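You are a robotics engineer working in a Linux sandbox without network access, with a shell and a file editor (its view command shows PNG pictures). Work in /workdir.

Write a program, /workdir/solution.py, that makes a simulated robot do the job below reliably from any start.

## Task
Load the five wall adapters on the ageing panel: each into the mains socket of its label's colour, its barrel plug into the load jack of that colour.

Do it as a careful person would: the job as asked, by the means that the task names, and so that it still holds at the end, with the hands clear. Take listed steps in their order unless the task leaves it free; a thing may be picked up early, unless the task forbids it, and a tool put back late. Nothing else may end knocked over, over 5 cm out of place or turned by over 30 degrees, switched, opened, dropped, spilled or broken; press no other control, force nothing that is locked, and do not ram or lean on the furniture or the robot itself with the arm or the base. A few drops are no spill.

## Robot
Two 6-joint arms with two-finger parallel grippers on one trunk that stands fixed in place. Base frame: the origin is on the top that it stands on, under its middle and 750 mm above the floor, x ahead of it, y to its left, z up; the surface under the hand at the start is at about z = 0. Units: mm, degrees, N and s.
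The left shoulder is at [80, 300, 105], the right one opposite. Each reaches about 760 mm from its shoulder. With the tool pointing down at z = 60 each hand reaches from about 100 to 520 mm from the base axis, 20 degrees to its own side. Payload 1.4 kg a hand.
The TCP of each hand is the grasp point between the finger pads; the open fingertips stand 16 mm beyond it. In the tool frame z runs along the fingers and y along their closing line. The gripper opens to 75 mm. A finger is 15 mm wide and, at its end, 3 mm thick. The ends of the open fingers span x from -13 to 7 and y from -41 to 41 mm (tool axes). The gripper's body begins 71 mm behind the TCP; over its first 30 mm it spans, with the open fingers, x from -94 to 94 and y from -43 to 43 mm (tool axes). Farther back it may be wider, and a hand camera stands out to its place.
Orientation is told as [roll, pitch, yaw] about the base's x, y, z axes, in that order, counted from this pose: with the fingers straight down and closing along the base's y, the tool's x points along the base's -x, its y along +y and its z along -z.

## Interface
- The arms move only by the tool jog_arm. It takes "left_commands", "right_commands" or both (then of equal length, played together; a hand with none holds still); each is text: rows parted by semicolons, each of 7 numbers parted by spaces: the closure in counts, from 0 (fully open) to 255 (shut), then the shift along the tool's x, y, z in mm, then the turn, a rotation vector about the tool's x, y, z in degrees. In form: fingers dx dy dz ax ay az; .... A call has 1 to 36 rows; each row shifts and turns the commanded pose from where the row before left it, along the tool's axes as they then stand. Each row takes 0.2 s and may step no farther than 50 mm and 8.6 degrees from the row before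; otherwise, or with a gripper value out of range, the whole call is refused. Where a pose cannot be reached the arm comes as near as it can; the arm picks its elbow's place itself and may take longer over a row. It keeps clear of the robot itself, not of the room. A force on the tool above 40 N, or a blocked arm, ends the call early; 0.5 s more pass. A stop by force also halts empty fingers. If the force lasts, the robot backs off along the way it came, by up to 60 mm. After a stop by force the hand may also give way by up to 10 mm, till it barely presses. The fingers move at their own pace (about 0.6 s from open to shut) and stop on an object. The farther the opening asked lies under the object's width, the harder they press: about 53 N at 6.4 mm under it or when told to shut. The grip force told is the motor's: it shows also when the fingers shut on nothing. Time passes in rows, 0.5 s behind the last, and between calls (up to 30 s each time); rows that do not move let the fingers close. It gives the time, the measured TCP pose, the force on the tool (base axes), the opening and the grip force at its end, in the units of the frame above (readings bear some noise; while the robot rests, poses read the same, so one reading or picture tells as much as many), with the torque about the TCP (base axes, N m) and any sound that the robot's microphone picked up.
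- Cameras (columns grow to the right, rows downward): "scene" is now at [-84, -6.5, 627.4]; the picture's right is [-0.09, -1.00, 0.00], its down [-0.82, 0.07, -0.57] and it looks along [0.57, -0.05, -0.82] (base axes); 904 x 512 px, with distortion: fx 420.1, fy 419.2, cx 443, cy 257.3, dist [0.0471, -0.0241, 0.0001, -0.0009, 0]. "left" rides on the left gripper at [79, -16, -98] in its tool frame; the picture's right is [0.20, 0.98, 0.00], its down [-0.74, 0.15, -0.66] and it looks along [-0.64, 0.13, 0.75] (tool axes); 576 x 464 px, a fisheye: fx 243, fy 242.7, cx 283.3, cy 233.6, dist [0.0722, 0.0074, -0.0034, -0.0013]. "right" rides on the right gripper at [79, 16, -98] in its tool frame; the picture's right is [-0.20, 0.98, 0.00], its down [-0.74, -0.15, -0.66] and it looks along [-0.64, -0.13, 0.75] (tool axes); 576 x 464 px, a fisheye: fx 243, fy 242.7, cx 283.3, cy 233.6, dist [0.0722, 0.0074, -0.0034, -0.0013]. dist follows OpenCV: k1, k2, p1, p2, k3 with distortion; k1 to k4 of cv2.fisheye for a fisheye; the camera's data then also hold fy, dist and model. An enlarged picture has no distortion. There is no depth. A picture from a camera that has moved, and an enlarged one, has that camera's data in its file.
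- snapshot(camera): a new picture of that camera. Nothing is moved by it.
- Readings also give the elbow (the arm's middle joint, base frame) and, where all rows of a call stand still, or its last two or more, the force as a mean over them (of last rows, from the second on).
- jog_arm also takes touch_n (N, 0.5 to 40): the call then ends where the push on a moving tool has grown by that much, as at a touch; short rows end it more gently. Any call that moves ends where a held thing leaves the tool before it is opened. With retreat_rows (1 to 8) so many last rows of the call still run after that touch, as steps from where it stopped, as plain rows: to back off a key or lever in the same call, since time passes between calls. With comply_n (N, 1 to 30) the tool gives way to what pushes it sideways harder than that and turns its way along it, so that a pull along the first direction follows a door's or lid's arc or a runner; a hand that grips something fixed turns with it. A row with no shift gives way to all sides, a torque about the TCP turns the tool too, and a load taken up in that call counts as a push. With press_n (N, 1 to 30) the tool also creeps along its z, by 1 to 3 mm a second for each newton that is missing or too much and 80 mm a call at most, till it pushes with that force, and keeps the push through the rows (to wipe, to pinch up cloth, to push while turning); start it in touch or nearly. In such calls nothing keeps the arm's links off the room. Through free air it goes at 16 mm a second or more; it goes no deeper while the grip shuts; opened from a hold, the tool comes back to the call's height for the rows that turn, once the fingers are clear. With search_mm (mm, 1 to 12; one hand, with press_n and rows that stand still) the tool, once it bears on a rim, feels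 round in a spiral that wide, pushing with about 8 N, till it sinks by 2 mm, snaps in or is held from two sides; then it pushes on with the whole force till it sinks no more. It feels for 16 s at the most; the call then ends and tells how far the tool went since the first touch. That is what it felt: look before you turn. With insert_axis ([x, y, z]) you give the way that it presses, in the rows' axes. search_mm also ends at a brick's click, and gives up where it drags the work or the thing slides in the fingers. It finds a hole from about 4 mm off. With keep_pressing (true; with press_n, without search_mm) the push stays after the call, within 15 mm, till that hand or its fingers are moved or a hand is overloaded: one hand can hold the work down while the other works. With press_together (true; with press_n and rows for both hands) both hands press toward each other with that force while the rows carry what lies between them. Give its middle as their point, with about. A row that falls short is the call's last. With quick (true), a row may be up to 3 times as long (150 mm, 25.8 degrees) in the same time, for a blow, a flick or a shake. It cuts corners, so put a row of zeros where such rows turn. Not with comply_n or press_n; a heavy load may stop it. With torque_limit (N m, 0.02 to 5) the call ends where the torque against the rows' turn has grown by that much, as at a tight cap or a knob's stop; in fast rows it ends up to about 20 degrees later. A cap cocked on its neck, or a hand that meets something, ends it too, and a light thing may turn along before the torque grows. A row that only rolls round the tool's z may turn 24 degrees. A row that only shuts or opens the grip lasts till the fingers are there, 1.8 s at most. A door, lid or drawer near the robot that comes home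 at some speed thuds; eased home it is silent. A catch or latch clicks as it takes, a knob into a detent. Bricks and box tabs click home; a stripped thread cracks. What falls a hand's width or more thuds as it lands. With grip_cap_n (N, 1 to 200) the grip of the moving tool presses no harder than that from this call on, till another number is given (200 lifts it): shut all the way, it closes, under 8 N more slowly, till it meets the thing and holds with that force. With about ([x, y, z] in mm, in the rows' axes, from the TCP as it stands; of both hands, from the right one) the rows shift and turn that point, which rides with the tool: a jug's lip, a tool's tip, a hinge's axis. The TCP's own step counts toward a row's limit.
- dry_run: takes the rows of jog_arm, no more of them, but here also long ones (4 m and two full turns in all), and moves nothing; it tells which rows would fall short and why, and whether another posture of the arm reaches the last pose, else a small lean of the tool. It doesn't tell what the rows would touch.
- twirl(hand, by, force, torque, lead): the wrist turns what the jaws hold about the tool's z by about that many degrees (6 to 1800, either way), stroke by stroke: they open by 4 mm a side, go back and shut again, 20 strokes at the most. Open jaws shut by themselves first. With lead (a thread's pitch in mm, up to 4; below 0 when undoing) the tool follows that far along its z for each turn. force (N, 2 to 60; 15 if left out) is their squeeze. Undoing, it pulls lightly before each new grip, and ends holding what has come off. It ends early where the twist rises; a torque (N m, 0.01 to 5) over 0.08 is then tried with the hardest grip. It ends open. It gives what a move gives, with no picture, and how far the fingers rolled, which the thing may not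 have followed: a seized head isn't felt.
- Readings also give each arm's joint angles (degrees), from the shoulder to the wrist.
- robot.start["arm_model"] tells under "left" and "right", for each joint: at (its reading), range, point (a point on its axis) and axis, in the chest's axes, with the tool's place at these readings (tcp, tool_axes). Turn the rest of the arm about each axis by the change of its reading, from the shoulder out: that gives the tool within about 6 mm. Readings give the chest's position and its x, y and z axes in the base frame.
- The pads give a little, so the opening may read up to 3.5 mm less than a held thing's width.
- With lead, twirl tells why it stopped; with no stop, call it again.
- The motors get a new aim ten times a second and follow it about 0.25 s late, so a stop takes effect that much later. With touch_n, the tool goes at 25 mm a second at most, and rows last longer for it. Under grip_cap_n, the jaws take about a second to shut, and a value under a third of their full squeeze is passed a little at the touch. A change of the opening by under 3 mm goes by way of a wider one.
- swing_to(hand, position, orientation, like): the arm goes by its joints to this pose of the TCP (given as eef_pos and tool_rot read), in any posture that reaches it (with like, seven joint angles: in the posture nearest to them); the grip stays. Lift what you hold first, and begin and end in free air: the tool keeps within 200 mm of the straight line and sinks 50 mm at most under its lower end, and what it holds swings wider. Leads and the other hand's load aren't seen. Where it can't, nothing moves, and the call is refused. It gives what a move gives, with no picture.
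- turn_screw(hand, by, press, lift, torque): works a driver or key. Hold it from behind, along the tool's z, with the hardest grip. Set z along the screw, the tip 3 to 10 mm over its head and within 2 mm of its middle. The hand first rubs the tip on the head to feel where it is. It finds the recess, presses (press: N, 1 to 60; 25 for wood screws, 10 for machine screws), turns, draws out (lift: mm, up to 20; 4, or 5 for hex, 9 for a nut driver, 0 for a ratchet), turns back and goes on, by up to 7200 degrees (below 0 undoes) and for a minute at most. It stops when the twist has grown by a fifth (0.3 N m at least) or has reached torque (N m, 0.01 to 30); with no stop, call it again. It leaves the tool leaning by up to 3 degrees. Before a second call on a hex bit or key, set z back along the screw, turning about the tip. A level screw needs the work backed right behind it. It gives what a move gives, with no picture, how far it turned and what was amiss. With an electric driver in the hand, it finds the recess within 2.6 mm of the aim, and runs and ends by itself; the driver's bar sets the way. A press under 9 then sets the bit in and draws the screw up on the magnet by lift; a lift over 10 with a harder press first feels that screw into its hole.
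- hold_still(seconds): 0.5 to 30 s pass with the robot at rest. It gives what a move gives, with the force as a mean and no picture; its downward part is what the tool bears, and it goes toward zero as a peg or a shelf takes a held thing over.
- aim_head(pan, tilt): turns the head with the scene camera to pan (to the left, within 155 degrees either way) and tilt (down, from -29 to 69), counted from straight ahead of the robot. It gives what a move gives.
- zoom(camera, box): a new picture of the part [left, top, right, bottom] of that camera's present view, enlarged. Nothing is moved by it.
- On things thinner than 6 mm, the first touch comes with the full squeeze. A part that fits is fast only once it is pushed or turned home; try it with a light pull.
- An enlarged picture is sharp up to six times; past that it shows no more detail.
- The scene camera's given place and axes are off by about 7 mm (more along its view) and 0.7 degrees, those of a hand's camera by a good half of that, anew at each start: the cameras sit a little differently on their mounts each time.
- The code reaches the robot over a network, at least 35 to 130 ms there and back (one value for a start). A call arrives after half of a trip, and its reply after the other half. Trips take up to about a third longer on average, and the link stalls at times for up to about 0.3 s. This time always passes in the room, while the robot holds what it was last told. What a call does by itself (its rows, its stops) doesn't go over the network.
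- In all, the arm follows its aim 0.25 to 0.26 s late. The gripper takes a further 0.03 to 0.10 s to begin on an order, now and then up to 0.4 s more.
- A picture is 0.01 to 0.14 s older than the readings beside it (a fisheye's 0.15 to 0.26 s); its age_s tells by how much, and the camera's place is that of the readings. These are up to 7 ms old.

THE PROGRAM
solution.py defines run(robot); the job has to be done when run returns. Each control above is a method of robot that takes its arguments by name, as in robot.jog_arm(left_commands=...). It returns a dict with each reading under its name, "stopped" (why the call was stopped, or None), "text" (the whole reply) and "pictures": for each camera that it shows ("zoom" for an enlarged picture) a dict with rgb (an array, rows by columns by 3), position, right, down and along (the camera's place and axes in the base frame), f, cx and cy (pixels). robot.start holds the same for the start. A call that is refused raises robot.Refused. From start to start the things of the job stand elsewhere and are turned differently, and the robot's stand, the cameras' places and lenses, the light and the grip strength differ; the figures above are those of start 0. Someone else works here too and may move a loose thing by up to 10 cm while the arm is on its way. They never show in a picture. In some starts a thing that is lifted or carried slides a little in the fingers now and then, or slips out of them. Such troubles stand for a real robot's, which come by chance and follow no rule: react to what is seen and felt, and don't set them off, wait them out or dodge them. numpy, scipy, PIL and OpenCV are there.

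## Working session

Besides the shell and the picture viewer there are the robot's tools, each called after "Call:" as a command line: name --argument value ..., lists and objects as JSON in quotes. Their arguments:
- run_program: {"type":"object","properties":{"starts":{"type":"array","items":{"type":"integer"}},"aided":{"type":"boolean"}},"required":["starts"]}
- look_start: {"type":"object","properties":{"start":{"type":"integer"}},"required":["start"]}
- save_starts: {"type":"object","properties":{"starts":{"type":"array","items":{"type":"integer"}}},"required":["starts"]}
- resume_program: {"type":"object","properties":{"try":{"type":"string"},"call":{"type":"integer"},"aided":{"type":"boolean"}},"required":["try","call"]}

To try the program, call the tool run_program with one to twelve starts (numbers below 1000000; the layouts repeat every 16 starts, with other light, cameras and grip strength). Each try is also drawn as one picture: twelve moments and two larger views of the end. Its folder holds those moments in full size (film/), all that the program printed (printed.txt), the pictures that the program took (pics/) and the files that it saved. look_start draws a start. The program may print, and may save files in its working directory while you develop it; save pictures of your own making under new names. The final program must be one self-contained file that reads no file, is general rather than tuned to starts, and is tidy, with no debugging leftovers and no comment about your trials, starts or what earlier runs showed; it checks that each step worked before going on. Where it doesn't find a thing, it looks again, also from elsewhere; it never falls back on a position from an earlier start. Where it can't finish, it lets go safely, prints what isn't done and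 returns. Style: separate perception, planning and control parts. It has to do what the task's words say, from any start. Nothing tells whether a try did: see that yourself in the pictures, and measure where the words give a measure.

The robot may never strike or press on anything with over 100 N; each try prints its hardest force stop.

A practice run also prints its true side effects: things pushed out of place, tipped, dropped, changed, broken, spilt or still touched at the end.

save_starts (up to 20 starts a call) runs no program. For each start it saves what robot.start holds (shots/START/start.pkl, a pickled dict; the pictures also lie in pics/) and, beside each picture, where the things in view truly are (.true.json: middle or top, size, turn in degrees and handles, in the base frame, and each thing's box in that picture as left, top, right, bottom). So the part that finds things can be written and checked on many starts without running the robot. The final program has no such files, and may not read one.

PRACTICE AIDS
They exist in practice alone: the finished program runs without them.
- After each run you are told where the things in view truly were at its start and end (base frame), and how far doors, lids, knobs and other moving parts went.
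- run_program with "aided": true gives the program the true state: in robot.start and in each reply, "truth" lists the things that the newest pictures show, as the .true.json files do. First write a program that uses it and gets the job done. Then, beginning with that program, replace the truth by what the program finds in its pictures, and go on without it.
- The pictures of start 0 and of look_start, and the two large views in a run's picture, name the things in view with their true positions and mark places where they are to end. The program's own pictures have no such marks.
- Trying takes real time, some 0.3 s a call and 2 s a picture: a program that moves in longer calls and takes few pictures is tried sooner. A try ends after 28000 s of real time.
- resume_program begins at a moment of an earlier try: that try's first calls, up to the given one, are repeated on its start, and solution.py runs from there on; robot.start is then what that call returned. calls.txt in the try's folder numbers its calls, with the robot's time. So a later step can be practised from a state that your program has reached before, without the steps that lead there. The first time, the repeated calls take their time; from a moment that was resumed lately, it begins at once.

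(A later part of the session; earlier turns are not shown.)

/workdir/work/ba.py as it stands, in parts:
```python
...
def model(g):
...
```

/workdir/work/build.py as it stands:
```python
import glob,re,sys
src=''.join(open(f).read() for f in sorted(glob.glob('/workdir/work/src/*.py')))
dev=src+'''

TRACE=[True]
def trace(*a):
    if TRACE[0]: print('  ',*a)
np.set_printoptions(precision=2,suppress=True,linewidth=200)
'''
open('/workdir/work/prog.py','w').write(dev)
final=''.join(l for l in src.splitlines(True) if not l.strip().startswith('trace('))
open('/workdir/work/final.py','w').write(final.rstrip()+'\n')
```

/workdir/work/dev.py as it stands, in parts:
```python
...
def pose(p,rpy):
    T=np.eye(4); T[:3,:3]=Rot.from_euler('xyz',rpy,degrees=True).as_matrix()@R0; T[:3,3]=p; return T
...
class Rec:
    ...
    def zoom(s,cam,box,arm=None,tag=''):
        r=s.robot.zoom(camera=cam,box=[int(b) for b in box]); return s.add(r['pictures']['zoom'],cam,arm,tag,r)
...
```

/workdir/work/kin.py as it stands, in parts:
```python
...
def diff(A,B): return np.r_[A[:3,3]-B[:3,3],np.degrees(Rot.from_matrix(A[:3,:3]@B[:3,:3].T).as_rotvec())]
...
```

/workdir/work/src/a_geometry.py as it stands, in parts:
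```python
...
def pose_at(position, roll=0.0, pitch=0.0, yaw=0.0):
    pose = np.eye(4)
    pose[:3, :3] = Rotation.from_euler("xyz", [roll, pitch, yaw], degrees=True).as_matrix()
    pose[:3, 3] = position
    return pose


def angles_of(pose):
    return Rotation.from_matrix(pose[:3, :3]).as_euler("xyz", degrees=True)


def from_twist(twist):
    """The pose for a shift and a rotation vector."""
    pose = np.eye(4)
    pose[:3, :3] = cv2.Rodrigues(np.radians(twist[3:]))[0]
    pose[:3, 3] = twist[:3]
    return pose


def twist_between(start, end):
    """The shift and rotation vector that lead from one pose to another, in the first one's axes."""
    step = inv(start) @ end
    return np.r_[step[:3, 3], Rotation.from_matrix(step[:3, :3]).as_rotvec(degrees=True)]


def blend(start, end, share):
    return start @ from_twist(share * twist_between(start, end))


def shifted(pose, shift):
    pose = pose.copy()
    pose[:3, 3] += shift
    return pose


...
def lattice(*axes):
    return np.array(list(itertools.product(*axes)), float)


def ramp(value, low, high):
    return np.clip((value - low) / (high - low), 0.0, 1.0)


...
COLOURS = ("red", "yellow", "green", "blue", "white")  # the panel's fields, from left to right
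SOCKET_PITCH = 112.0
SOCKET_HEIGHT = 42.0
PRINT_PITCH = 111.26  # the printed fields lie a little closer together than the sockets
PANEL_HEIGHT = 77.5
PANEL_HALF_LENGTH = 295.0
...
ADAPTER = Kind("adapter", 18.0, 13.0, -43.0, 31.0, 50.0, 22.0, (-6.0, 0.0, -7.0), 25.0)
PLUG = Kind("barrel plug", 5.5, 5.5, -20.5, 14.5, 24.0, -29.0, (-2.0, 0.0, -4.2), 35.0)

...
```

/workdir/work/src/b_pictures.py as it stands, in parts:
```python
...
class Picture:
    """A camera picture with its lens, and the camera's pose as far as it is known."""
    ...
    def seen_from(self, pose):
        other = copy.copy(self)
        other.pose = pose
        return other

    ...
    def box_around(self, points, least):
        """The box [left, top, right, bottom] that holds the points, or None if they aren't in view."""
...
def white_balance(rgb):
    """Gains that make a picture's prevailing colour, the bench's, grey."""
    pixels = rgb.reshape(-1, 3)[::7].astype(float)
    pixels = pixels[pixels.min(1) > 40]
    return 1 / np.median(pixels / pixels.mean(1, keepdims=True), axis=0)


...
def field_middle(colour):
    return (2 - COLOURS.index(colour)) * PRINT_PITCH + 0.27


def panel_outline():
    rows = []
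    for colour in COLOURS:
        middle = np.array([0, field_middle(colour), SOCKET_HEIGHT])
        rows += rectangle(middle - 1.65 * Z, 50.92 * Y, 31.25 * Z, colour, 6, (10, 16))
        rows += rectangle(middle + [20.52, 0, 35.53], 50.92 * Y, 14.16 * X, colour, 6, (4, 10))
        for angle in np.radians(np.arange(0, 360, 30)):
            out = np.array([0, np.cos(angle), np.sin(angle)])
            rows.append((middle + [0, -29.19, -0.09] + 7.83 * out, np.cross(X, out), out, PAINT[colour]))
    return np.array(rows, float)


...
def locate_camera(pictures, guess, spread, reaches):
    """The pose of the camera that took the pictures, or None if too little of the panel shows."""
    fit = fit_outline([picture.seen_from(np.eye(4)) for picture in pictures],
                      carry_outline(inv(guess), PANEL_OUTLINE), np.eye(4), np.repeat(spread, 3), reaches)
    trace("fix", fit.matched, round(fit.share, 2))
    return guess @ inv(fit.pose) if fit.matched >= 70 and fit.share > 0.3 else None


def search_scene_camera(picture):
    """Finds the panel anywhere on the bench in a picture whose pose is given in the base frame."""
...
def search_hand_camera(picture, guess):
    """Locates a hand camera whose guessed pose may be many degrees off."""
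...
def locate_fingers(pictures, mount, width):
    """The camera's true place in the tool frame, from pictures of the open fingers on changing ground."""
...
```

```bash
cd /workdir/work/src; python3 - <<'EOF'
import re
s=open('a_geometry.py').read()
s=s.replace('SOCKET_PITCH = 112.0','SOCKET_PITCH = 114.0').replace('111.26','113.25').replace('PANEL_HEIGHT = 77.5','PANEL_HEIGHT = 78.0').replace('24.0, -29.0,','24.5, -30.0,')
open('a_geometry.py','w').write(s)
s=open('b_pictures.py').read()
s=s.replace('PRINT_PITCH + 0.27','PRINT_PITCH - 0.15').replace('middle - 1.65 * Z, 50.92 * Y, 31.25 * Z','middle - 1.68 * Z, 51.83 * Y, 31.8 * Z').replace('[20.52, 0, 35.53], 50.92 * Y, 14.16 * X','[20.89, 0, 36.16], 51.83 * Y, 14.41 * X').replace('[0, -29.19, -0.09] + 7.83','[0, -29.71, -0.09] + 7.97')
open('b_pictures.py','w').write(s)
EOF
cat > e_control.py <<'EOF'
# ==================================================================================================
# Control: an arm's kinematics, and their calibration from what its camera sees
# ==================================================================================================

FINGERS_DOWN = np.diag([-1.0, 1.0, -1.0, 1.0])  # the tool's axes at roll, pitch and yaw 0
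JOINTS = [0, 1, 3, 4, 5, 6]                     # the readings' third joint doesn't exist


class Chain:
    """An arm's joints. flaws holds a small twist for each joint's mounting, and one for the tool."""

    def __init__(self, model, chest):
        self.at = np.array(model["at"])[JOINTS]
        self.limits = np.array(model["range"])[JOINTS]
        self.axes = np.array(model["axis"])[JOINTS]
        self.links = np.diff(np.vstack([np.array(model["point"])[JOINTS], model["tcp"]]), axis=0, prepend=0)
        self.tool = np.eye(4)
        self.tool[:3, :3] = Rotation.from_matrix(np.transpose(model["tool_axes"])).as_matrix()
        self.chest = chest
        self.set_flaws(np.zeros((7, 6)))

    def set_flaws(self, flaws):
        self.flaws = flaws
        self.mountings = [shifted(from_twist(flaw), link) for flaw, link in zip(flaws, self.links)]

    def frames(self, joints):
        """The frame at each joint, before it turns, and that at the TCP."""
        frames = [self.chest @ self.mountings[0]]
        for axis, angle, mounting in zip(self.axes, joints - self.at, self.mountings[1:]):
            frames.append(frames[-1] @ from_twist(np.concatenate([np.zeros(3), angle * axis])) @ mounting)
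        return np.array(frames)

    def hand(self, joints):
        return self.frames(joints)[-1] @ self.tool

    def jacobian(self, joints):
        """The hand's twist, in its own axes, for one degree of each joint."""
        frames = self.frames(joints)
        hand = frames[-1] @ self.tool
        axes = (frames[:-1, :3, :3] @ self.axes[..., None])[..., 0]
        shifts = np.radians(np.cross(axes, hand[:3, 3] - frames[:-1, :3, 3]))
        return np.hstack([shifts @ hand[:3, :3], axes @ hand[:3, :3]]).T

    def solve(self, hand, joints):
        """The joint angles, near the given ones, that bring the hand as near to this pose as can be."""
        for _ in range(25):
            miss = twist_between(self.hand(joints), hand)
            if norm(miss) < 0.01:
                break
            slopes = self.jacobian(joints)
            step = np.linalg.solve(slopes.T @ slopes + 1e-4 * np.eye(6), slopes.T @ miss)
            joints = joints + step * min(1.0, 20 / abs(step).max())
        return joints

    def leeway(self, hand):
        """By how many degrees the joints stay clear of their ends at this pose; below 0 out of reach."""
        joints = self.solve(hand, self.at)
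        if norm(twist_between(self.hand(joints), hand)) > 1:
            return -90.0
        stretched_elbow = 25
        return min((joints - self.limits[:, 0]).min(), (self.limits[:, 1] - joints).min(),
                   joints[2] - stretched_elbow)

    def calibrate(self, sightings):
        """Finds the flaws that best explain pairs of joint readings and seen hand poses."""
        spread = np.tile([0.5, 0.5, 0.5, 0.3, 0.3, 0.3], (7, 1))
        spread[:6, 3:] += 2.5 * abs(self.axes)
        spread[0, :3], spread[6, 3:] = (12, 12, 3), 1.0
        noise = np.array([0.8, 0.8, 0.8, 0.25, 0.25, 0.25])
        for _ in range(2):
            rows, misses = [np.diag(1 / spread.ravel())], [-(self.flaws / spread).ravel()]
            for joints, seen in sightings:
                frames = self.frames(joints)
                hand = frames[-1] @ self.tool
                local = inv(hand) @ frames
                axes = local[:, :3, :3].transpose(0, 2, 1)
                levers = np.radians(np.cross(local[:, None, :3, 3], axes))
                slopes = np.block([[axes, np.zeros_like(axes)], [levers, axes]])
                rows.append((slopes.reshape(-1, 6) / noise).T)
                misses.append(twist_between(hand, seen) / noise)
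            step = np.linalg.lstsq(np.vstack(rows), np.concatenate(misses), rcond=None)[0]
            self.set_flaws(self.flaws + step.reshape(7, 6))


# ==================================================================================================
# Control: moving an arm and looking with its camera
# ==================================================================================================

FULL_OPENING = 75.0
MOST_ROWS = 36
JOINT_STIFFNESS = np.radians([75e3, 75e3, 75e3, 9.5e3, 9.5e3, 9.5e3])  # N mm a degree
WIGGLE = np.array([0.9, 1.6, 1.9, 1.9, 1.8, 1.6])  # degrees that break each joint's friction


class Setback(Exception):
    """A step didn't work; the job takes stock and tries again."""


class Arm:
    def __init__(self, robot, side, bench_from_base):
        self.robot, self.side = robot, side
        self.outward = 1 if side == "left" else -1
        chest = pose_at(robot.start["chest position"])
        self.nominal = Chain(robot.start["arm_model"][side], chest)
        self.chain = Chain(robot.start["arm_model"][side], bench_from_base @ chest)
        self.read(robot.start)
        self.command = self.reading  # what the motors aim at, as far as it is known
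        self.opening = FULL_OPENING
        self.balance = white_balance(robot.start["pictures"][side]["rgb"])
        self.view = Picture(robot.start["pictures"][side], self.balance)
        self.mount = inv(self.reading) @ self.view.pose
        self.sightings = []          # joint readings with the camera's seen pose
        self.leftover = np.zeros(6)  # what the calibration doesn't explain of the last sighting

    def read(self, reply):
        def value(name):
            return reply[f"{self.side}_{name}"]

        self.reading = pose_at(value("eef_pos"), *value("tool_rot")) @ FINGERS_DOWN
        self.joints = self.nominal.solve(self.reading, np.array(value("joint angles"))[JOINTS])
        self.width = value("width")

    def correction(self, joints):
        """The last sighting's leftover, fading with the distance from where it was made."""
        if not self.sightings:
            return np.eye(4)
        return from_twist(self.leftover * np.exp(-(norm(joints - self.sightings[-1][0]) / 40) ** 2))

    @property
    def hand(self):
        return self.chain.hand(self.joints) @ self.correction(self.joints)

    def joints_for(self, hand, near):
        joints = self.chain.solve(hand, near)
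        return self.chain.solve(hand @ inv(self.correction(joints)), joints)

    def rows(self, path):
        """The rows of jog_arm that lead the command through these joint angles, and its pose after each."""
        closure = round(255 * (1 - self.opening / FULL_OPENING))
        rows, poses = [], [self.command]
        for joints in path:
            start, end = poses[-1], self.nominal.hand(joints)
            twist = twist_between(start, end)
            count = int(max(norm(twist[:3]) / 45, norm(twist[3:]) / 8)) + 1
            for k in range(1, count + 1):
                poses.append(blend(start, end, k / count))
                rows.append(f"{closure} " + " ".join(f"{v:.4f}" for v in twist_between(*poses[-2:])))
        return rows, poses[1:]

    def play(self, path):
        rows, poses = self.rows(path)
        for first in range(0, len(rows), MOST_ROWS):
            batch = rows[first:first + MOST_ROWS]
            reply = self.robot.jog_arm(**{f"{self.side}_commands": ";".join(batch)})
            self.read(reply)
            self.command = poses[first + len(batch) - 1]
            if reply["stopped"] or "out of reach" in reply["text"]:
                trace(reply["text"])
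                self.command = self.reading
                raise Setback(f"the {self.side} arm was held up: {reply['stopped'] or 'out of reach'}")

    def path_through(self, hands, pace):
        """Joint angles along straight lines through the hand poses, one for each pace mm."""
        path, start = [self.joints], self.hand
        for end in hands:
            twist = twist_between(start, end)
            count = int(max(norm(twist[:3]), 4 * norm(twist[3:])) / pace) + 1
            for k in range(1, count + 1):
                path.append(self.joints_for(blend(start, end, k / count), path[-1]))
            start = end
        return path[1:]

    def move(self, *hands, pace=25):
        path = self.path_through(hands, pace)
        self.play(path + path[-1:])

    def wiggle(self, joints):
        """A turn of all joints at once that leaves the TCP where it is."""
        shifts = self.nominal.jacobian(joints)[:3]
        still = np.eye(6) - np.linalg.pinv(shifts) @ shifts
        choices = (lattice([1], *[[1, -1]] * 5) * WIGGLE) @ still
        return choices[(abs(choices) / WIGGLE).min(1).argmax()]

    def strain(self, joints, force):
        """How far the soft joints must be aimed past these angles for the hand to push with this force."""
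        local = force @ self.chain.hand(joints)[:3, :3]
        return np.degrees(local @ self.chain.jacobian(joints)[:3]) / JOINT_STIFFNESS

    def settle(self, hand, force=None, size=1.0, rows=12, arrival=0.3):
        """Goes a short way and comes to rest exactly: a dying wiggle frees the joints of their friction.

        With a force, the hand is expected to meet something there and to push on it that hard.
        """
        start = self.nominal.solve(self.command, self.joints)
        end = self.joints_for(hand, self.joints)
        wiggle = size * self.wiggle(end)
        if force is not None:
            end = end + self.strain(end, force)
        self.play([start + (end - start) * ramp(k, 0, arrival * rows) + wiggle * (-1) ** k * ramp(k, rows, 1)
                   for k in range(1, rows + 2)])
        if force is None:
            self.command = blend(self.command, self.reading, 0.7)

    def set_opening(self, opening):
        self.opening = opening
        self.play([self.nominal.solve(self.command, self.joints)] * 3)

    def snapshot(self):
        return Picture(self.robot.snapshot(camera=self.side)["pictures"][self.side], self.balance)

    def look(self):
        """Takes a picture and learns from the panel in it where the hand truly is; tells if it could."""
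        self.view = self.snapshot()
        guess = self.hand @ self.mount
        camera = locate_camera([self.view], guess, (3, 1), (6, 3, 1.5, 1)) if len(self.sightings) > 3 else None
        if camera is None:
            camera = search_hand_camera(self.view, guess)
        self.view.pose = guess if camera is None else camera
        if camera is not None:
            trace("look", self.side, twist_between(self.hand, camera @ inv(self.mount)))
            self.sightings = [old for old in self.sightings if norm(old[0] - self.joints) > 6]
            self.sightings.append((self.joints, camera))
            self.learn()
        return camera is not None

    def learn(self):
        hands = [(joints, camera @ inv(self.mount)) for joints, camera in self.sightings]
        self.chain.calibrate(hands)
        self.leftover = twist_between(self.chain.hand(hands[-1][0]), hands[-1][1])

    def close_up(self, points):
        """An enlarged picture of these points from where the arm last looked."""
        box = self.view.box_around(points, 90)
        if box is None:
            raise Setback(f"the {self.side} camera doesn't show what it should")
        reply = self.robot.zoom(camera=self.side, box=box)
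        return Picture(reply["pictures"]["zoom"], self.balance).seen_from(self.view.pose)


EOF
cat > d_scene.py <<'EOF'
class SceneCamera:
    """The camera on the head: it finds the panel, and gives the overview of the bench."""

    def __init__(self, robot):
        self.robot = robot
        self.balance = white_balance(robot.start["pictures"]["scene"]["rgb"])
        self.view = self.bench_from_base = None

    def aim(self, pan, tilt):
        """Turns the head and looks for the panel; tells whether it is there."""
        self.robot.aim_head(pan=pan, tilt=tilt)
        self.robot.hold_still(seconds=0.5)
        picture = Picture(self.robot.snapshot(camera="scene")["pictures"]["scene"], self.balance)
        camera = search_scene_camera(picture)
        if camera is not None:
            self.view = picture.seen_from(camera)
            camera = locate_camera(self.close_ups([0, 40], [-290, 0, 290], PANEL_HEIGHT), camera, (10, 1), (4, 2, 1))
        if camera is None:
            return False
        self.view.pose = camera
        panel, eye = picture.pose @ inv(camera), picture.pose[:3, 3]
        on_bench = eye + (panel[:3, 3] - eye) * eye[2] / (eye[2] - panel[2, 3])
        self.bench_from_base = inv(pose_at(on_bench, yaw=angles_of(panel)[2]))
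        return True

    def close_ups(self, xs, ys, height):
        """Enlarged pictures of the strips of bench between these ys."""
        boxes = [self.view.box_around(lattice(xs, [a - 10, b + 10], [0, height]), 60) for a, b in zip(ys, ys[1:])]
        replies = [self.robot.zoom(camera="scene", box=box) for box in boxes if box]
        return [Picture(reply["pictures"]["zoom"], self.balance).seen_from(self.view.pose) for reply in replies]


EOF
cd ..; cat > proxy.py <<'EOF'
import pickle,time,traceback
class Proxy:
    def __init__(s,robot):
        s._r=robot; s.start=robot.start; s.Refused=robot.Refused; s.log=[('start',{},s._slim(robot.start))]; s.truth={}; s.last=robot.start
    def _slim(s,r):
        r=dict(r); r['pictures']={c:{k:v for k,v in p.items() if k!='rgb'} for c,p in r['pictures'].items()}; return r
    def __getattr__(s,n):
        f=getattr(s._r,n)
        def g(**kw):
            try: r=f(**kw)
            except Exception as e:
                s.log.append((n,kw,{'refused':str(e),'pictures':{}})); print('REFUSED',n,e); raise
            s.log.append((n,kw,s._slim(r)))
            if 'time' in r: s.last=r
            if r['pictures']:
                for t in r.get('truth') or []: s.truth[t['name']]=t
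            return r
        return g
    def save(s): pickle.dump(s.log,open('log.pkl','wb'))
def wrap(robot,fn):
    import prog
    p=Proxy(robot); t=time.time()
    prog.trace=lambda *a: print(f'  [{len(p.log)-1}]',*a)
    try: fn(p)
    except Exception: print(traceback.format_exc())
    finally: p.save(); print(f'real {time.time()-t:.0f}s cpu {time.process_time():.0f}s')
EOF
python3 build.py; cd ..; cat > solution.py <<'EOF'
import sys; sys.path.insert(0,'/workdir/work')
import proxy,prog
from prog import *
def test(robot):
    sc=SceneCamera(robot); print(sc.aim(0,56)); print('BASE',inv(sc.bench_from_base)[:3,3],angles_of(sc.bench_from_base))
    ps=sc.close_ups([-300,10],[-480,-160,160,480],60)
    import pickle; pickle.dump((sc.view.pose,sc.balance),open('cam.pkl','wb'))
    for side in('left','right'):
        a=Arm(robot,side,sc.bench_from_base); o=a.outward; a.look(); views=[a.view]
        for x,y,z,t,w in((-70,200,125,35,0),(-140,230,140,15,-25),(-130,60,130,40,15),(-40,0,135,15,0),(-80,120,115,25,-35)):
            a.move(pose_at([x,o*y,z],0,-t,o*w)@FINGERS_DOWN); a.look(); views.append(a.view)
        m=locate_fingers(views,a.mount,a.width)
        a.move(pose_at([-40,o*320,150],0,-10,0)@FINGERS_DOWN)
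    print('.\n'*300)
def run(robot): proxy.wrap(robot,test)
EOF
```

```text
(no output)
```

Call:
run_program --starts '[0,5,11,15]' --aided true

```text
start 0: the program ran to its end; ended at 14 s after 16 calls; force stops 0; side effects: none; picture: runs/008_start0/film.png
truly, at the start (base frame, mm): red-label adapter lead middle [250.0, 28.0, 4.0]; red-label wall adapter middle [335.0, 80.0, 13.0], turned -78.0 degrees; red-ring barrel plug middle [357.0, 25.0, 6.0], turned -78.0 degrees; yellow-label adapter lead middle [209.0, 183.0, 4.0]; yellow-label wall adapter middle [295.0, 235.0, 13.0], turned -79.0 degrees; yellow-ring barrel plug middle [316.0, 180.0, 6.0], turned -79.0 degrees; green-label adapter lead middle [185.0, -170.0, 4.0]; green-label wall adapter middle [282.0, -148.0, 13.0], turned -97.0 degrees; green-ring barrel plug middle [285.0, -207.0, 6.0], turned -97.0 degrees; blue-label adapter lead middle [228.0, -363.0, 4.0]; blue-label wall adapter middle [303.0, -297.0, 13.0], turned -68.0 degrees; blue-ring barrel plug middle [334.0, -347.0, 6.0], turned -68.0 degrees; white-label adapter lead middle [265.0, -93.0, 3.0]; white-label wall adapter middle [350.0, -51.0, 13.0], turned -75.0 degrees; white-ring barrel plug middle [375.0, -104.0, 6.0], turned -75.0 degrees; green terminal block middle [339.0, 443.0, 19.0], turned 0.0 degrees
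truly, at the end (base frame, mm): red-label adapter lead middle [250.0, 28.0, 4.0]; red-label wall adapter middle [335.0, 80.0, 13.0], turned -78.0 degrees; red-ring barrel plug middle [357.0, 25.0, 6.0], turned -78.0 degrees; yellow-label adapter lead middle [209.0, 183.0, 4.0]; yellow-label wall adapter middle [295.0, 235.0, 13.0], turned -79.0 degrees; yellow-ring barrel plug middle [316.0, 180.0, 6.0], turned -79.0 degrees; green-label adapter lead middle [185.0, -170.0, 4.0]; green-label wall adapter middle [282.0, -148.0, 13.0], turned -97.0 degrees; green-ring barrel plug middle [285.0, -207.0, 6.0], turned -97.0 degrees; blue-label adapter lead middle [228.0, -363.0, 4.0]; blue-label wall adapter middle [303.0, -297.0, 13.0], turned -68.0 degrees; blue-ring barrel plug middle [334.0, -347.0, 6.0], turned -68.0 degrees; white-label adapter lead middle [265.0, -93.0, 3.0]; white-label wall adapter middle [350.0, -51.0, 13.0], turned -75.0 degrees; white-ring barrel plug middle [375.0, -104.0, 6.0], turned -75.0 degrees; burn-in chart middle [641.0, 149.0, 94.0], turned -84.0 degrees
  [3] fix 314 0.68
  [5] fix 214 0.93
True
BASE [420.63 -41.98   0.  ] [ 0.    0.   -0.35]
  [9] fix 138 0.68
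  [9] look left [ 5.06  9.21 -4.31  0.99 -2.14  0.13]
  [11] fix 220 0.69
  [11] look left [ 4.48 -0.35 -4.75 -0.95  0.14  0.29]
  [13] fix 226 0.49
  [13] look left [-2.82 -0.32  2.32 -0.61  0.12 -0.  ]
  [15] fix 278 0.71
  [15] look left [ 3.32 -0.74  1.16 -0.25 -1.14  0.32]
  [16] time: 13.6
left_eef_pos: [378.1, -38.4, 132.3]
left_tool_rot: [0.4, -16.2, 1.1]
left_ft_force: [-4.6, 4.8, -2.9]
left_moment: [-0.04, -0.03, 0.05]
left_width: 75.0
left_gripper_force: 0.2
left_joint angles: [47.3, 47.6, 0.0, 34.2, 87.6, 102.3, 47.3]
left_elbow: [210.1, 140.0, 284.6]
left hand out of reach, approached as far as the arm can: row 5 (row 5: joint 4 at its end (1 is at the shoulder); short by 3.0 mm and 2.0 degrees)
right_eef_pos: [395.6, -295.6, 129.4]
right_tool_rot: [0.5, 0.9, 1.1]
right_ft_force: [0.0, -0.1, 0.6]
right_moment: [0.01, 0.02, -0.02]
right_width: 74.7
right_gripper_force: 0.1
right_joint angles: [0.5, 25.2, 0.0, 72.8, 82.9, 89.5, -0.5]
right_elbow: [193.1, -301.6, 344.5]
left joints allow a turn about the tool's z of: [0.0, -70.0]
chest position: [-0.1, 0.0, 105.0]
chest axes: [[1.0, 0.0, 0.0], [0.0, 1.0, 0.0], [0.0, 0.0, 1.0]]
head pan, tilt: [0.1, 56.0]
Traceback (most recent call last):
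  File "/workdir/work/proxy.py", line 24, in wrap
    try: fn(p)
         ~~^^^
  File "solution.py", line 11, in test
    a.move(pose_at([x,o*y,z],0,-t,o*w)@FINGERS_DOWN); a.look(); views.append(a.view)
    ~~~~~~^^^^^^^^^^^^^^^^^^^^^^^^^^^^^^^^^^^^^^^^^^
  File "/workdir/work/prog.py", line 729, in move
    self.play(path + path[-1:])
    ~~~~~~~~~^^^^^^^^^^^^^^^^^^
  File "/workdir/work/prog.py", line 714, in play
    raise Setback(f"the {self.side} arm was held up: {reply['stopped'] or 'out of reach'}")
prog.Setback: the left arm was held up: out of reach

real 17s cpu 3s

start 5: the program ran to its end; ended at 13 s after 16 calls; force stops 0; side effects: none; picture: runs/008_start5/film.png
truly, at the start (base frame, mm): red-label adapter lead middle [250.0, 88.0, 4.0]; red-label wall adapter middle [346.0, 114.0, 13.0], turned -95.0 degrees; red-ring barrel plug middle [352.0, 56.0, 6.0], turned -95.0 degrees; yellow-label adapter lead middle [253.0, 313.0, 4.0]; yellow-label wall adapter middle [349.0, 285.0, 13.0], turned -126.0 degrees; yellow-ring barrel plug middle [324.0, 232.0, 6.0], turned -126.0 degrees; green-label adapter lead middle [258.0, -201.0, 4.0]; green-label wall adapter middle [341.0, -145.0, 13.0], turned -76.0 degrees; green-ring barrel plug middle [365.0, -199.0, 6.0], turned -76.0 degrees; blue-label adapter lead middle [200.0, -362.0, 4.0]; blue-label wall adapter middle [262.0, -284.0, 13.0], turned -58.0 degrees; blue-ring barrel plug middle [301.0, -328.0, 6.0], turned -58.0 degrees; white-label adapter lead middle [220.0, -77.0, 4.0]; white-label wall adapter middle [297.0, -13.0, 13.0], turned -70.0 degrees; white-ring barrel plug middle [327.0, -63.0, 6.0], turned -70.0 degrees; green terminal block middle [339.0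, 443.0, 19.0], turned 0.0 degrees
truly, at the end (base frame, mm): red-label adapter lead middle [250.0, 88.0, 4.0]; red-label wall adapter middle [346.0, 114.0, 13.0], turned -95.0 degrees; red-ring barrel plug middle [352.0, 56.0, 6.0], turned -95.0 degrees; yellow-label adapter lead middle [253.0, 313.0, 4.0]; yellow-label wall adapter middle [349.0, 285.0, 13.0], turned -126.0 degrees; yellow-ring barrel plug middle [324.0, 232.0, 6.0], turned -126.0 degrees; green-label adapter lead middle [258.0, -201.0, 4.0]; green-label wall adapter middle [341.0, -145.0, 13.0], turned -76.0 degrees; green-ring barrel plug middle [365.0, -199.0, 6.0], turned -76.0 degrees; blue-label adapter lead middle [200.0, -362.0, 4.0]; blue-label wall adapter middle [262.0, -284.0, 13.0], turned -58.0 degrees; blue-ring barrel plug middle [301.0, -328.0, 6.0], turned -58.0 degrees; white-label adapter lead middle [220.0, -77.0, 4.0]; white-label wall adapter middle [297.0, -13.0, 13.0], turned -70.0 degrees; white-ring barrel plug middle [327.0, -63.0, 6.0], turned -70.0 degrees; burn-in chart middle [650.0, 90.0, 94.0], turned -89.0 degrees
  [3] fix 314 0.68
  [5] fix 211 0.92
True
BASE [436.95 -42.66   0.  ] [ 0.    0.   -0.78]
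  [9] fix 135 0.69
  [9] look left [-14.66   5.35  -0.67   0.69  -0.19   1.43]
  [11] fix 226 0.73
  [11] look left [ 0.19  4.28 -0.18 -1.13  0.13  0.75]
  [13] fix 224 0.49
  [13] look left [ 0.23 -4.25  4.51 -0.6   0.07  0.02]
  [15] fix 275 0.7
  [15] look left [-1.18  3.17  1.14 -0.52 -1.73  0.69]
  [16] time: 13.3
left_eef_pos: [373.3, -46.4, 136.4]
left_tool_rot: [-1.0, -16.6, 3.2]
left_ft_force: [-6.0, 6.4, -2.4]
left_moment: [-0.02, -0.09, 0.06]
left_width: 75.0
left_gripper_force: 0.1
left_joint angles: [48.2, 47.2, 0.0, 34.0, 87.4, 102.3, 50.0]
left_elbow: [203.9, 139.4, 281.3]
left hand out of reach, approached as far as the arm can: row 5 (row 5: joint 4 at its end (1 is at the shoulder); short by 5.0 mm and 1.0 degrees)
right_eef_pos: [398.9, -295.6, 124.0]
right_tool_rot: [0.3, 0.5, -0.1]
right_ft_force: [-0.5, 0.1, -0.1]
right_moment: [-0.04, 0.0, 0.03]
right_width: 75.0
right_gripper_force: 0.0
right_joint angles: [0.5, 25.5, 0.0, 73.6, 81.4, 89.7, 0.6]
right_elbow: [193.9, -301.2, 341.6]
left joints allow a turn about the tool's z of: [0.0, -60.0]
chest position: [0.0, 0.0, 105.2]
chest axes: [[1.0, 0.0, 0.0], [0.0, 1.0, 0.0], [0.0, 0.0, 1.0]]
head pan, tilt: [0.0, 55.9]
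Traceback (most recent call last):
  File "/workdir/work/proxy.py", line 24, in wrap
    try: fn(p)
         ~~^^^
  File "solution.py", line 11, in test
    a.move(pose_at([x,o*y,z],0,-t,o*w)@FINGERS_DOWN); a.look(); views.append(a.view)
    ~~~~~~^^^^^^^^^^^^^^^^^^^^^^^^^^^^^^^^^^^^^^^^^^
  File "/workdir/work/prog.py", line 729, in move
    self.play(path + path[-1:])
    ~~~~~~~~~^^^^^^^^^^^^^^^^^^
  File "/workdir/work/prog.py", line 714, in play
    raise Setback(f"the {self.side} arm was held up: {reply['stopped'] or 'out of reach'}")
prog.Setback: the left arm was held up: out of reach

real 17s cpu 3s

start 11: the program ran to its end; ended at 28 s after 28 calls; force stops 0; side effects: none; picture: runs/008_start11/film.png
truly, at the start (base frame, mm): red-label adapter lead middle [201.0, 189.0, 4.0]; red-label wall adapter middle [301.0, 196.0, 13.0], turned -106.0 degrees; red-ring barrel plug middle [295.0, 137.0, 6.0], turned -106.0 degrees; yellow-label adapter lead middle [234.0, 238.0, 4.0]; yellow-label wall adapter middle [298.0, 316.0, 13.0], turned -59.0 degrees; yellow-ring barrel plug middle [336.0, 272.0, 6.0], turned -59.0 degrees; green-label adapter lead middle [232.0, -137.0, 4.0]; green-label wall adapter middle [300.0, -63.0, 13.0], turned -63.0 degrees; green-ring barrel plug middle [336.0, -110.0, 6.0], turned -63.0 degrees; blue-label adapter lead middle [246.0, -190.0, 4.0]; blue-label wall adapter middle [346.0, -186.0, 13.0], turned -107.0 degrees; blue-ring barrel plug middle [339.0, -245.0, 6.0], turned -107.0 degrees; white-label adapter lead middle [238.0, 55.0, 4.0]; white-label wall adapter middle [335.0, 79.0, 13.0], turned -96.0 degrees; white-ring barrel plug middle [340.0, 20.0, 6.0], turned -96.0 degrees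; burn-in chart middle [629.0, 241.0, 94.0], turned -94.0 degrees
truly, at the end (base frame, mm): red-label adapter lead middle [201.0, 189.0, 4.0]; red-label wall adapter middle [301.0, 196.0, 13.0], turned -106.0 degrees; red-ring barrel plug middle [295.0, 137.0, 6.0], turned -106.0 degrees; yellow-label adapter lead middle [234.0, 238.0, 4.0]; yellow-label wall adapter middle [298.0, 316.0, 13.0], turned -59.0 degrees; yellow-ring barrel plug middle [336.0, 272.0, 6.0], turned -59.0 degrees; green-label adapter lead middle [232.0, -137.0, 4.0]; green-label wall adapter middle [300.0, -63.0, 13.0], turned -63.0 degrees; green-ring barrel plug middle [336.0, -110.0, 6.0], turned -63.0 degrees; blue-label adapter lead middle [246.0, -190.0, 4.0]; blue-label wall adapter middle [346.0, -186.0, 13.0], turned -107.0 degrees; blue-ring barrel plug middle [339.0, -245.0, 6.0], turned -107.0 degrees; white-label adapter lead middle [238.0, 55.0, 4.0]; white-label wall adapter middle [335.0, 79.0, 13.0], turned -96.0 degrees; white-ring barrel plug middle [340.0, 20.0, 6.0], turned -96.0 degrees; small green capacitor middle [211.0, 543.0, 24.0], turned 90.0 degrees
  [3] fix 323 0.7
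  [5] fix 209 0.91
True
BASE [421.21  41.78   0.  ] [0.   0.   0.48]
  [9] fix 180 0.7
  [9] look left [ 3.2  -5.85  3.57 -0.67 -2.93  0.92]
  [11] fix 240 0.77
  [11] look left [-1.09  0.94  0.18 -0.19  0.16 -0.14]
  [13] fix 240 0.52
  [13] look left [-0.62  0.51  1.6  -0.28 -0.11  0.27]
  [15] fix 272 0.69
  [15] look left [ 0.91  0.13  0.67 -0.27 -1.02  0.31]
  [17] fix 323 0.7
  [17] look left [ 2.68  0.13  0.67 -0.47 -0.23  0.05]
  [19] fix 288 0.63
  [19] look left [-1.67  0.21  0.21 -0.43  0.27  0.13]
  [19] fingers 0.45 [-3.57 -2.36 -1.81 -0.03  0.03 -0.04]
  [21] fix 142 0.63
  [21] look right [ 5.95 -8.73 -1.49 -0.96 -0.08 -3.5 ]
  [23] fix 217 0.67
  [23] look right [ 0.87 -2.27  3.09  1.15  0.78 -0.79]
  [25] fix 211 0.46
  [25] look right [-0.62  1.77  1.95  0.78 -0.31  0.13]
  [27] fix 264 0.66
  [27] look right [ 3.65 -0.09  0.43 -0.12 -1.39 -0.62]
  [28] time: 27.7
left_eef_pos: [383.1, 363.9, 153.8]
left_tool_rot: [-1.6, -7.8, 0.3]
left_ft_force: [-2.9, -1.5, -1.0]
left_moment: [-0.04, -0.02, -0.01]
left_width: 74.9
left_gripper_force: 0.1
left_joint angles: [-11.3, 15.8, 0.0, 79.1, 77.7, 86.9, -10.9]
left_elbow: [151.9, 320.5, 358.7]
right_eef_pos: [377.3, 50.0, 138.7]
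right_tool_rot: [2.1, -17.3, -5.2]
right_ft_force: [-5.6, -5.7, -3.3]
right_moment: [0.01, -0.06, -0.06]
right_width: 74.9
right_gripper_force: 0.1
right_joint angles: [48.1, 48.2, 0.0, 31.8, 87.9, 102.5, 51.6]
right_elbow: [206.9, -137.0, 282.6]
right hand out of reach, approached as far as the arm can: row 5 (row 5: joint 4 at its end (1 is at the shoulder); short by 4.0 mm and 1.0 degrees)
right joints allow a turn about the tool's z of: [60.0, 0.0]
chest position: [-0.1, -0.1, 105.2]
chest axes: [[1.0, 0.0, 0.0], [0.0, 1.0, 0.0], [0.0, 0.0, 1.0]]
head pan, tilt: [0.1, 56.0]
Traceback (most recent call last):
  File "/workdir/work/proxy.py", line 24, in wrap
    try: fn(p)
         ~~^^^
  File "solution.py", line 11, in test
    a.move(pose_at([x,o*y,z],0,-t,o*w)@FINGERS_DOWN); a.look(); views.append(a.view)
    ~~~~~~^^^^^^^^^^^^^^^^^^^^^^^^^^^^^^^^^^^^^^^^^^
  File "/workdir/work/prog.py", line 729, in move
    self.play(path + path[-1:])
    ~~~~~~~~~^^^^^^^^^^^^^^^^^^
  File "/workdir/work/prog.py", line 714, in play
    raise Setback(f"the {self.side} arm was held up: {reply['stopped'] or 'out of reach'}")
prog.Setback: the right arm was held up: out of reach

real 33s cpu 5s

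start 15: the program ran to its end; ended at 13 s after 16 calls; force stops 0; side effects: none; picture: runs/008_start15/film.png
truly, at the start (base frame, mm): red-label adapter lead middle [227.0, 54.0, 4.0]; red-label wall adapter middle [311.0, 108.0, 13.0], turned -77.0 degrees; red-ring barrel plug middle [334.0, 54.0, 6.0], turned -77.0 degrees; yellow-label adapter lead middle [214.0, 189.0, 4.0]; yellow-label wall adapter middle [307.0, 226.0, 13.0], turned -88.0 degrees; yellow-ring barrel plug middle [320.0, 169.0, 6.0], turned -88.0 degrees; green-label adapter lead middle [195.0, -176.0, 4.0]; green-label wall adapter middle [286.0, -133.0, 13.0], turned -85.0 degrees; green-ring barrel plug middle [302.0, -190.0, 6.0], turned -85.0 degrees; blue-label adapter lead middle [267.0, -399.0, 4.0]; blue-label wall adapter middle [345.0, -337.0, 13.0], turned -71.0 degrees; blue-ring barrel plug middle [374.0, -388.0, 6.0], turned -71.0 degrees; white-label adapter lead middle [233.0, -18.0, 4.0]; white-label wall adapter middle [332.0, 2.0, 13.0], turned -98.0 degrees; white-ring barrel plug middle [334.0, -56.0, 6.0], turned -98.0 degrees; green terminal block middle [339.0, 443.0, 19.0], turned 0.0 degrees
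truly, at the end (base frame, mm): red-label adapter lead middle [227.0, 54.0, 4.0]; red-label wall adapter middle [311.0, 108.0, 13.0], turned -77.0 degrees; red-ring barrel plug middle [334.0, 54.0, 6.0], turned -77.0 degrees; yellow-label adapter lead middle [214.0, 189.0, 4.0]; yellow-label wall adapter middle [307.0, 226.0, 13.0], turned -88.0 degrees; yellow-ring barrel plug middle [320.0, 169.0, 6.0], turned -88.0 degrees; green-label adapter lead middle [195.0, -176.0, 4.0]; green-label wall adapter middle [286.0, -133.0, 13.0], turned -85.0 degrees; green-ring barrel plug middle [302.0, -190.0, 6.0], turned -85.0 degrees; blue-label adapter lead middle [267.0, -399.0, 4.0]; blue-label wall adapter middle [345.0, -337.0, 13.0], turned -71.0 degrees; blue-ring barrel plug middle [374.0, -388.0, 6.0], turned -71.0 degrees; white-label adapter lead middle [233.0, -18.0, 4.0]; white-label wall adapter middle [332.0, 2.0, 13.0], turned -98.0 degrees; white-ring barrel plug middle [334.0, -56.0, 6.0], turned -98.0 degrees; burn-in chart middle [633.0, 102.0, 94.0], turned -98.0 degrees
  [3] fix 311 0.68
  [5] fix 220 0.96
True
BASE [410.42 -53.95   0.  ] [0.   0.   0.58]
  [9] fix 101 0.54
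  [9] look left [ 8.85 -3.34  5.82  0.38  2.64  3.9 ]
  [11] fix 205 0.67
  [11] look left [-1.74  4.97  3.91 -0.85  0.21  0.77]
  [13] fix 188 0.41
  [13] look left [ 1.72 -2.38  0.41 -0.68 -0.12 -0.1 ]
  [15] fix 200 0.51
  [15] look left [-0.48  2.24  1.48 -0.09 -1.33  0.32]
  [16] time: 12.9
left_eef_pos: [379.1, -64.9, 150.5]
left_tool_rot: [-6.5, -19.4, 5.7]
left_ft_force: [-4.1, 4.5, -3.2]
left_moment: [-0.16, -0.18, 0.06]
left_width: 75.0
left_gripper_force: 0.1
left_joint angles: [48.8, 46.0, 0.0, 33.7, 83.5, 101.7, 51.7]
left_elbow: [200.2, 140.2, 290.3]
left hand out of reach, approached as far as the arm can: row 5 (row 5: joint 4 at its end (1 is at the shoulder); short by 3.0 mm and 1.0 degrees)
right_eef_pos: [397.1, -295.4, 124.0]
right_tool_rot: [0.4, 1.0, -0.1]
right_ft_force: [-0.2, -1.0, -0.6]
right_moment: [-0.04, 0.0, -0.01]
right_width: 75.0
right_gripper_force: 0.1
right_joint angles: [0.5, 25.5, 0.0, 73.7, 81.8, 89.6, 0.5]
right_elbow: [191.7, -300.1, 342.0]
left joints allow a turn about the tool's z of: [0.0, -60.0]
chest position: [-0.0, -0.2, 104.9]
chest axes: [[1.0, 0.0, 0.0], [0.0, 1.0, 0.0], [0.0, 0.0, 1.0]]
head pan, tilt: [0.1, 56.0]
Traceback (most recent call last):
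  File "/workdir/work/proxy.py", line 24, in wrap
    try: fn(p)
         ~~^^^
  File "solution.py", line 11, in test
    a.move(pose_at([x,o*y,z],0,-t,o*w)@FINGERS_DOWN); a.look(); views.append(a.view)
    ~~~~~~^^^^^^^^^^^^^^^^^^^^^^^^^^^^^^^^^^^^^^^^^^
  File "/workdir/work/prog.py", line 729, in move
    self.play(path + path[-1:])
    ~~~~~~~~~^^^^^^^^^^^^^^^^^^
  File "/workdir/work/prog.py", line 714, in play
    raise Setback(f"the {self.side} arm was held up: {reply['stopped'] or 'out of reach'}")
prog.Setback: the left arm was held up: out of reach

real 17s cpu 3s
```

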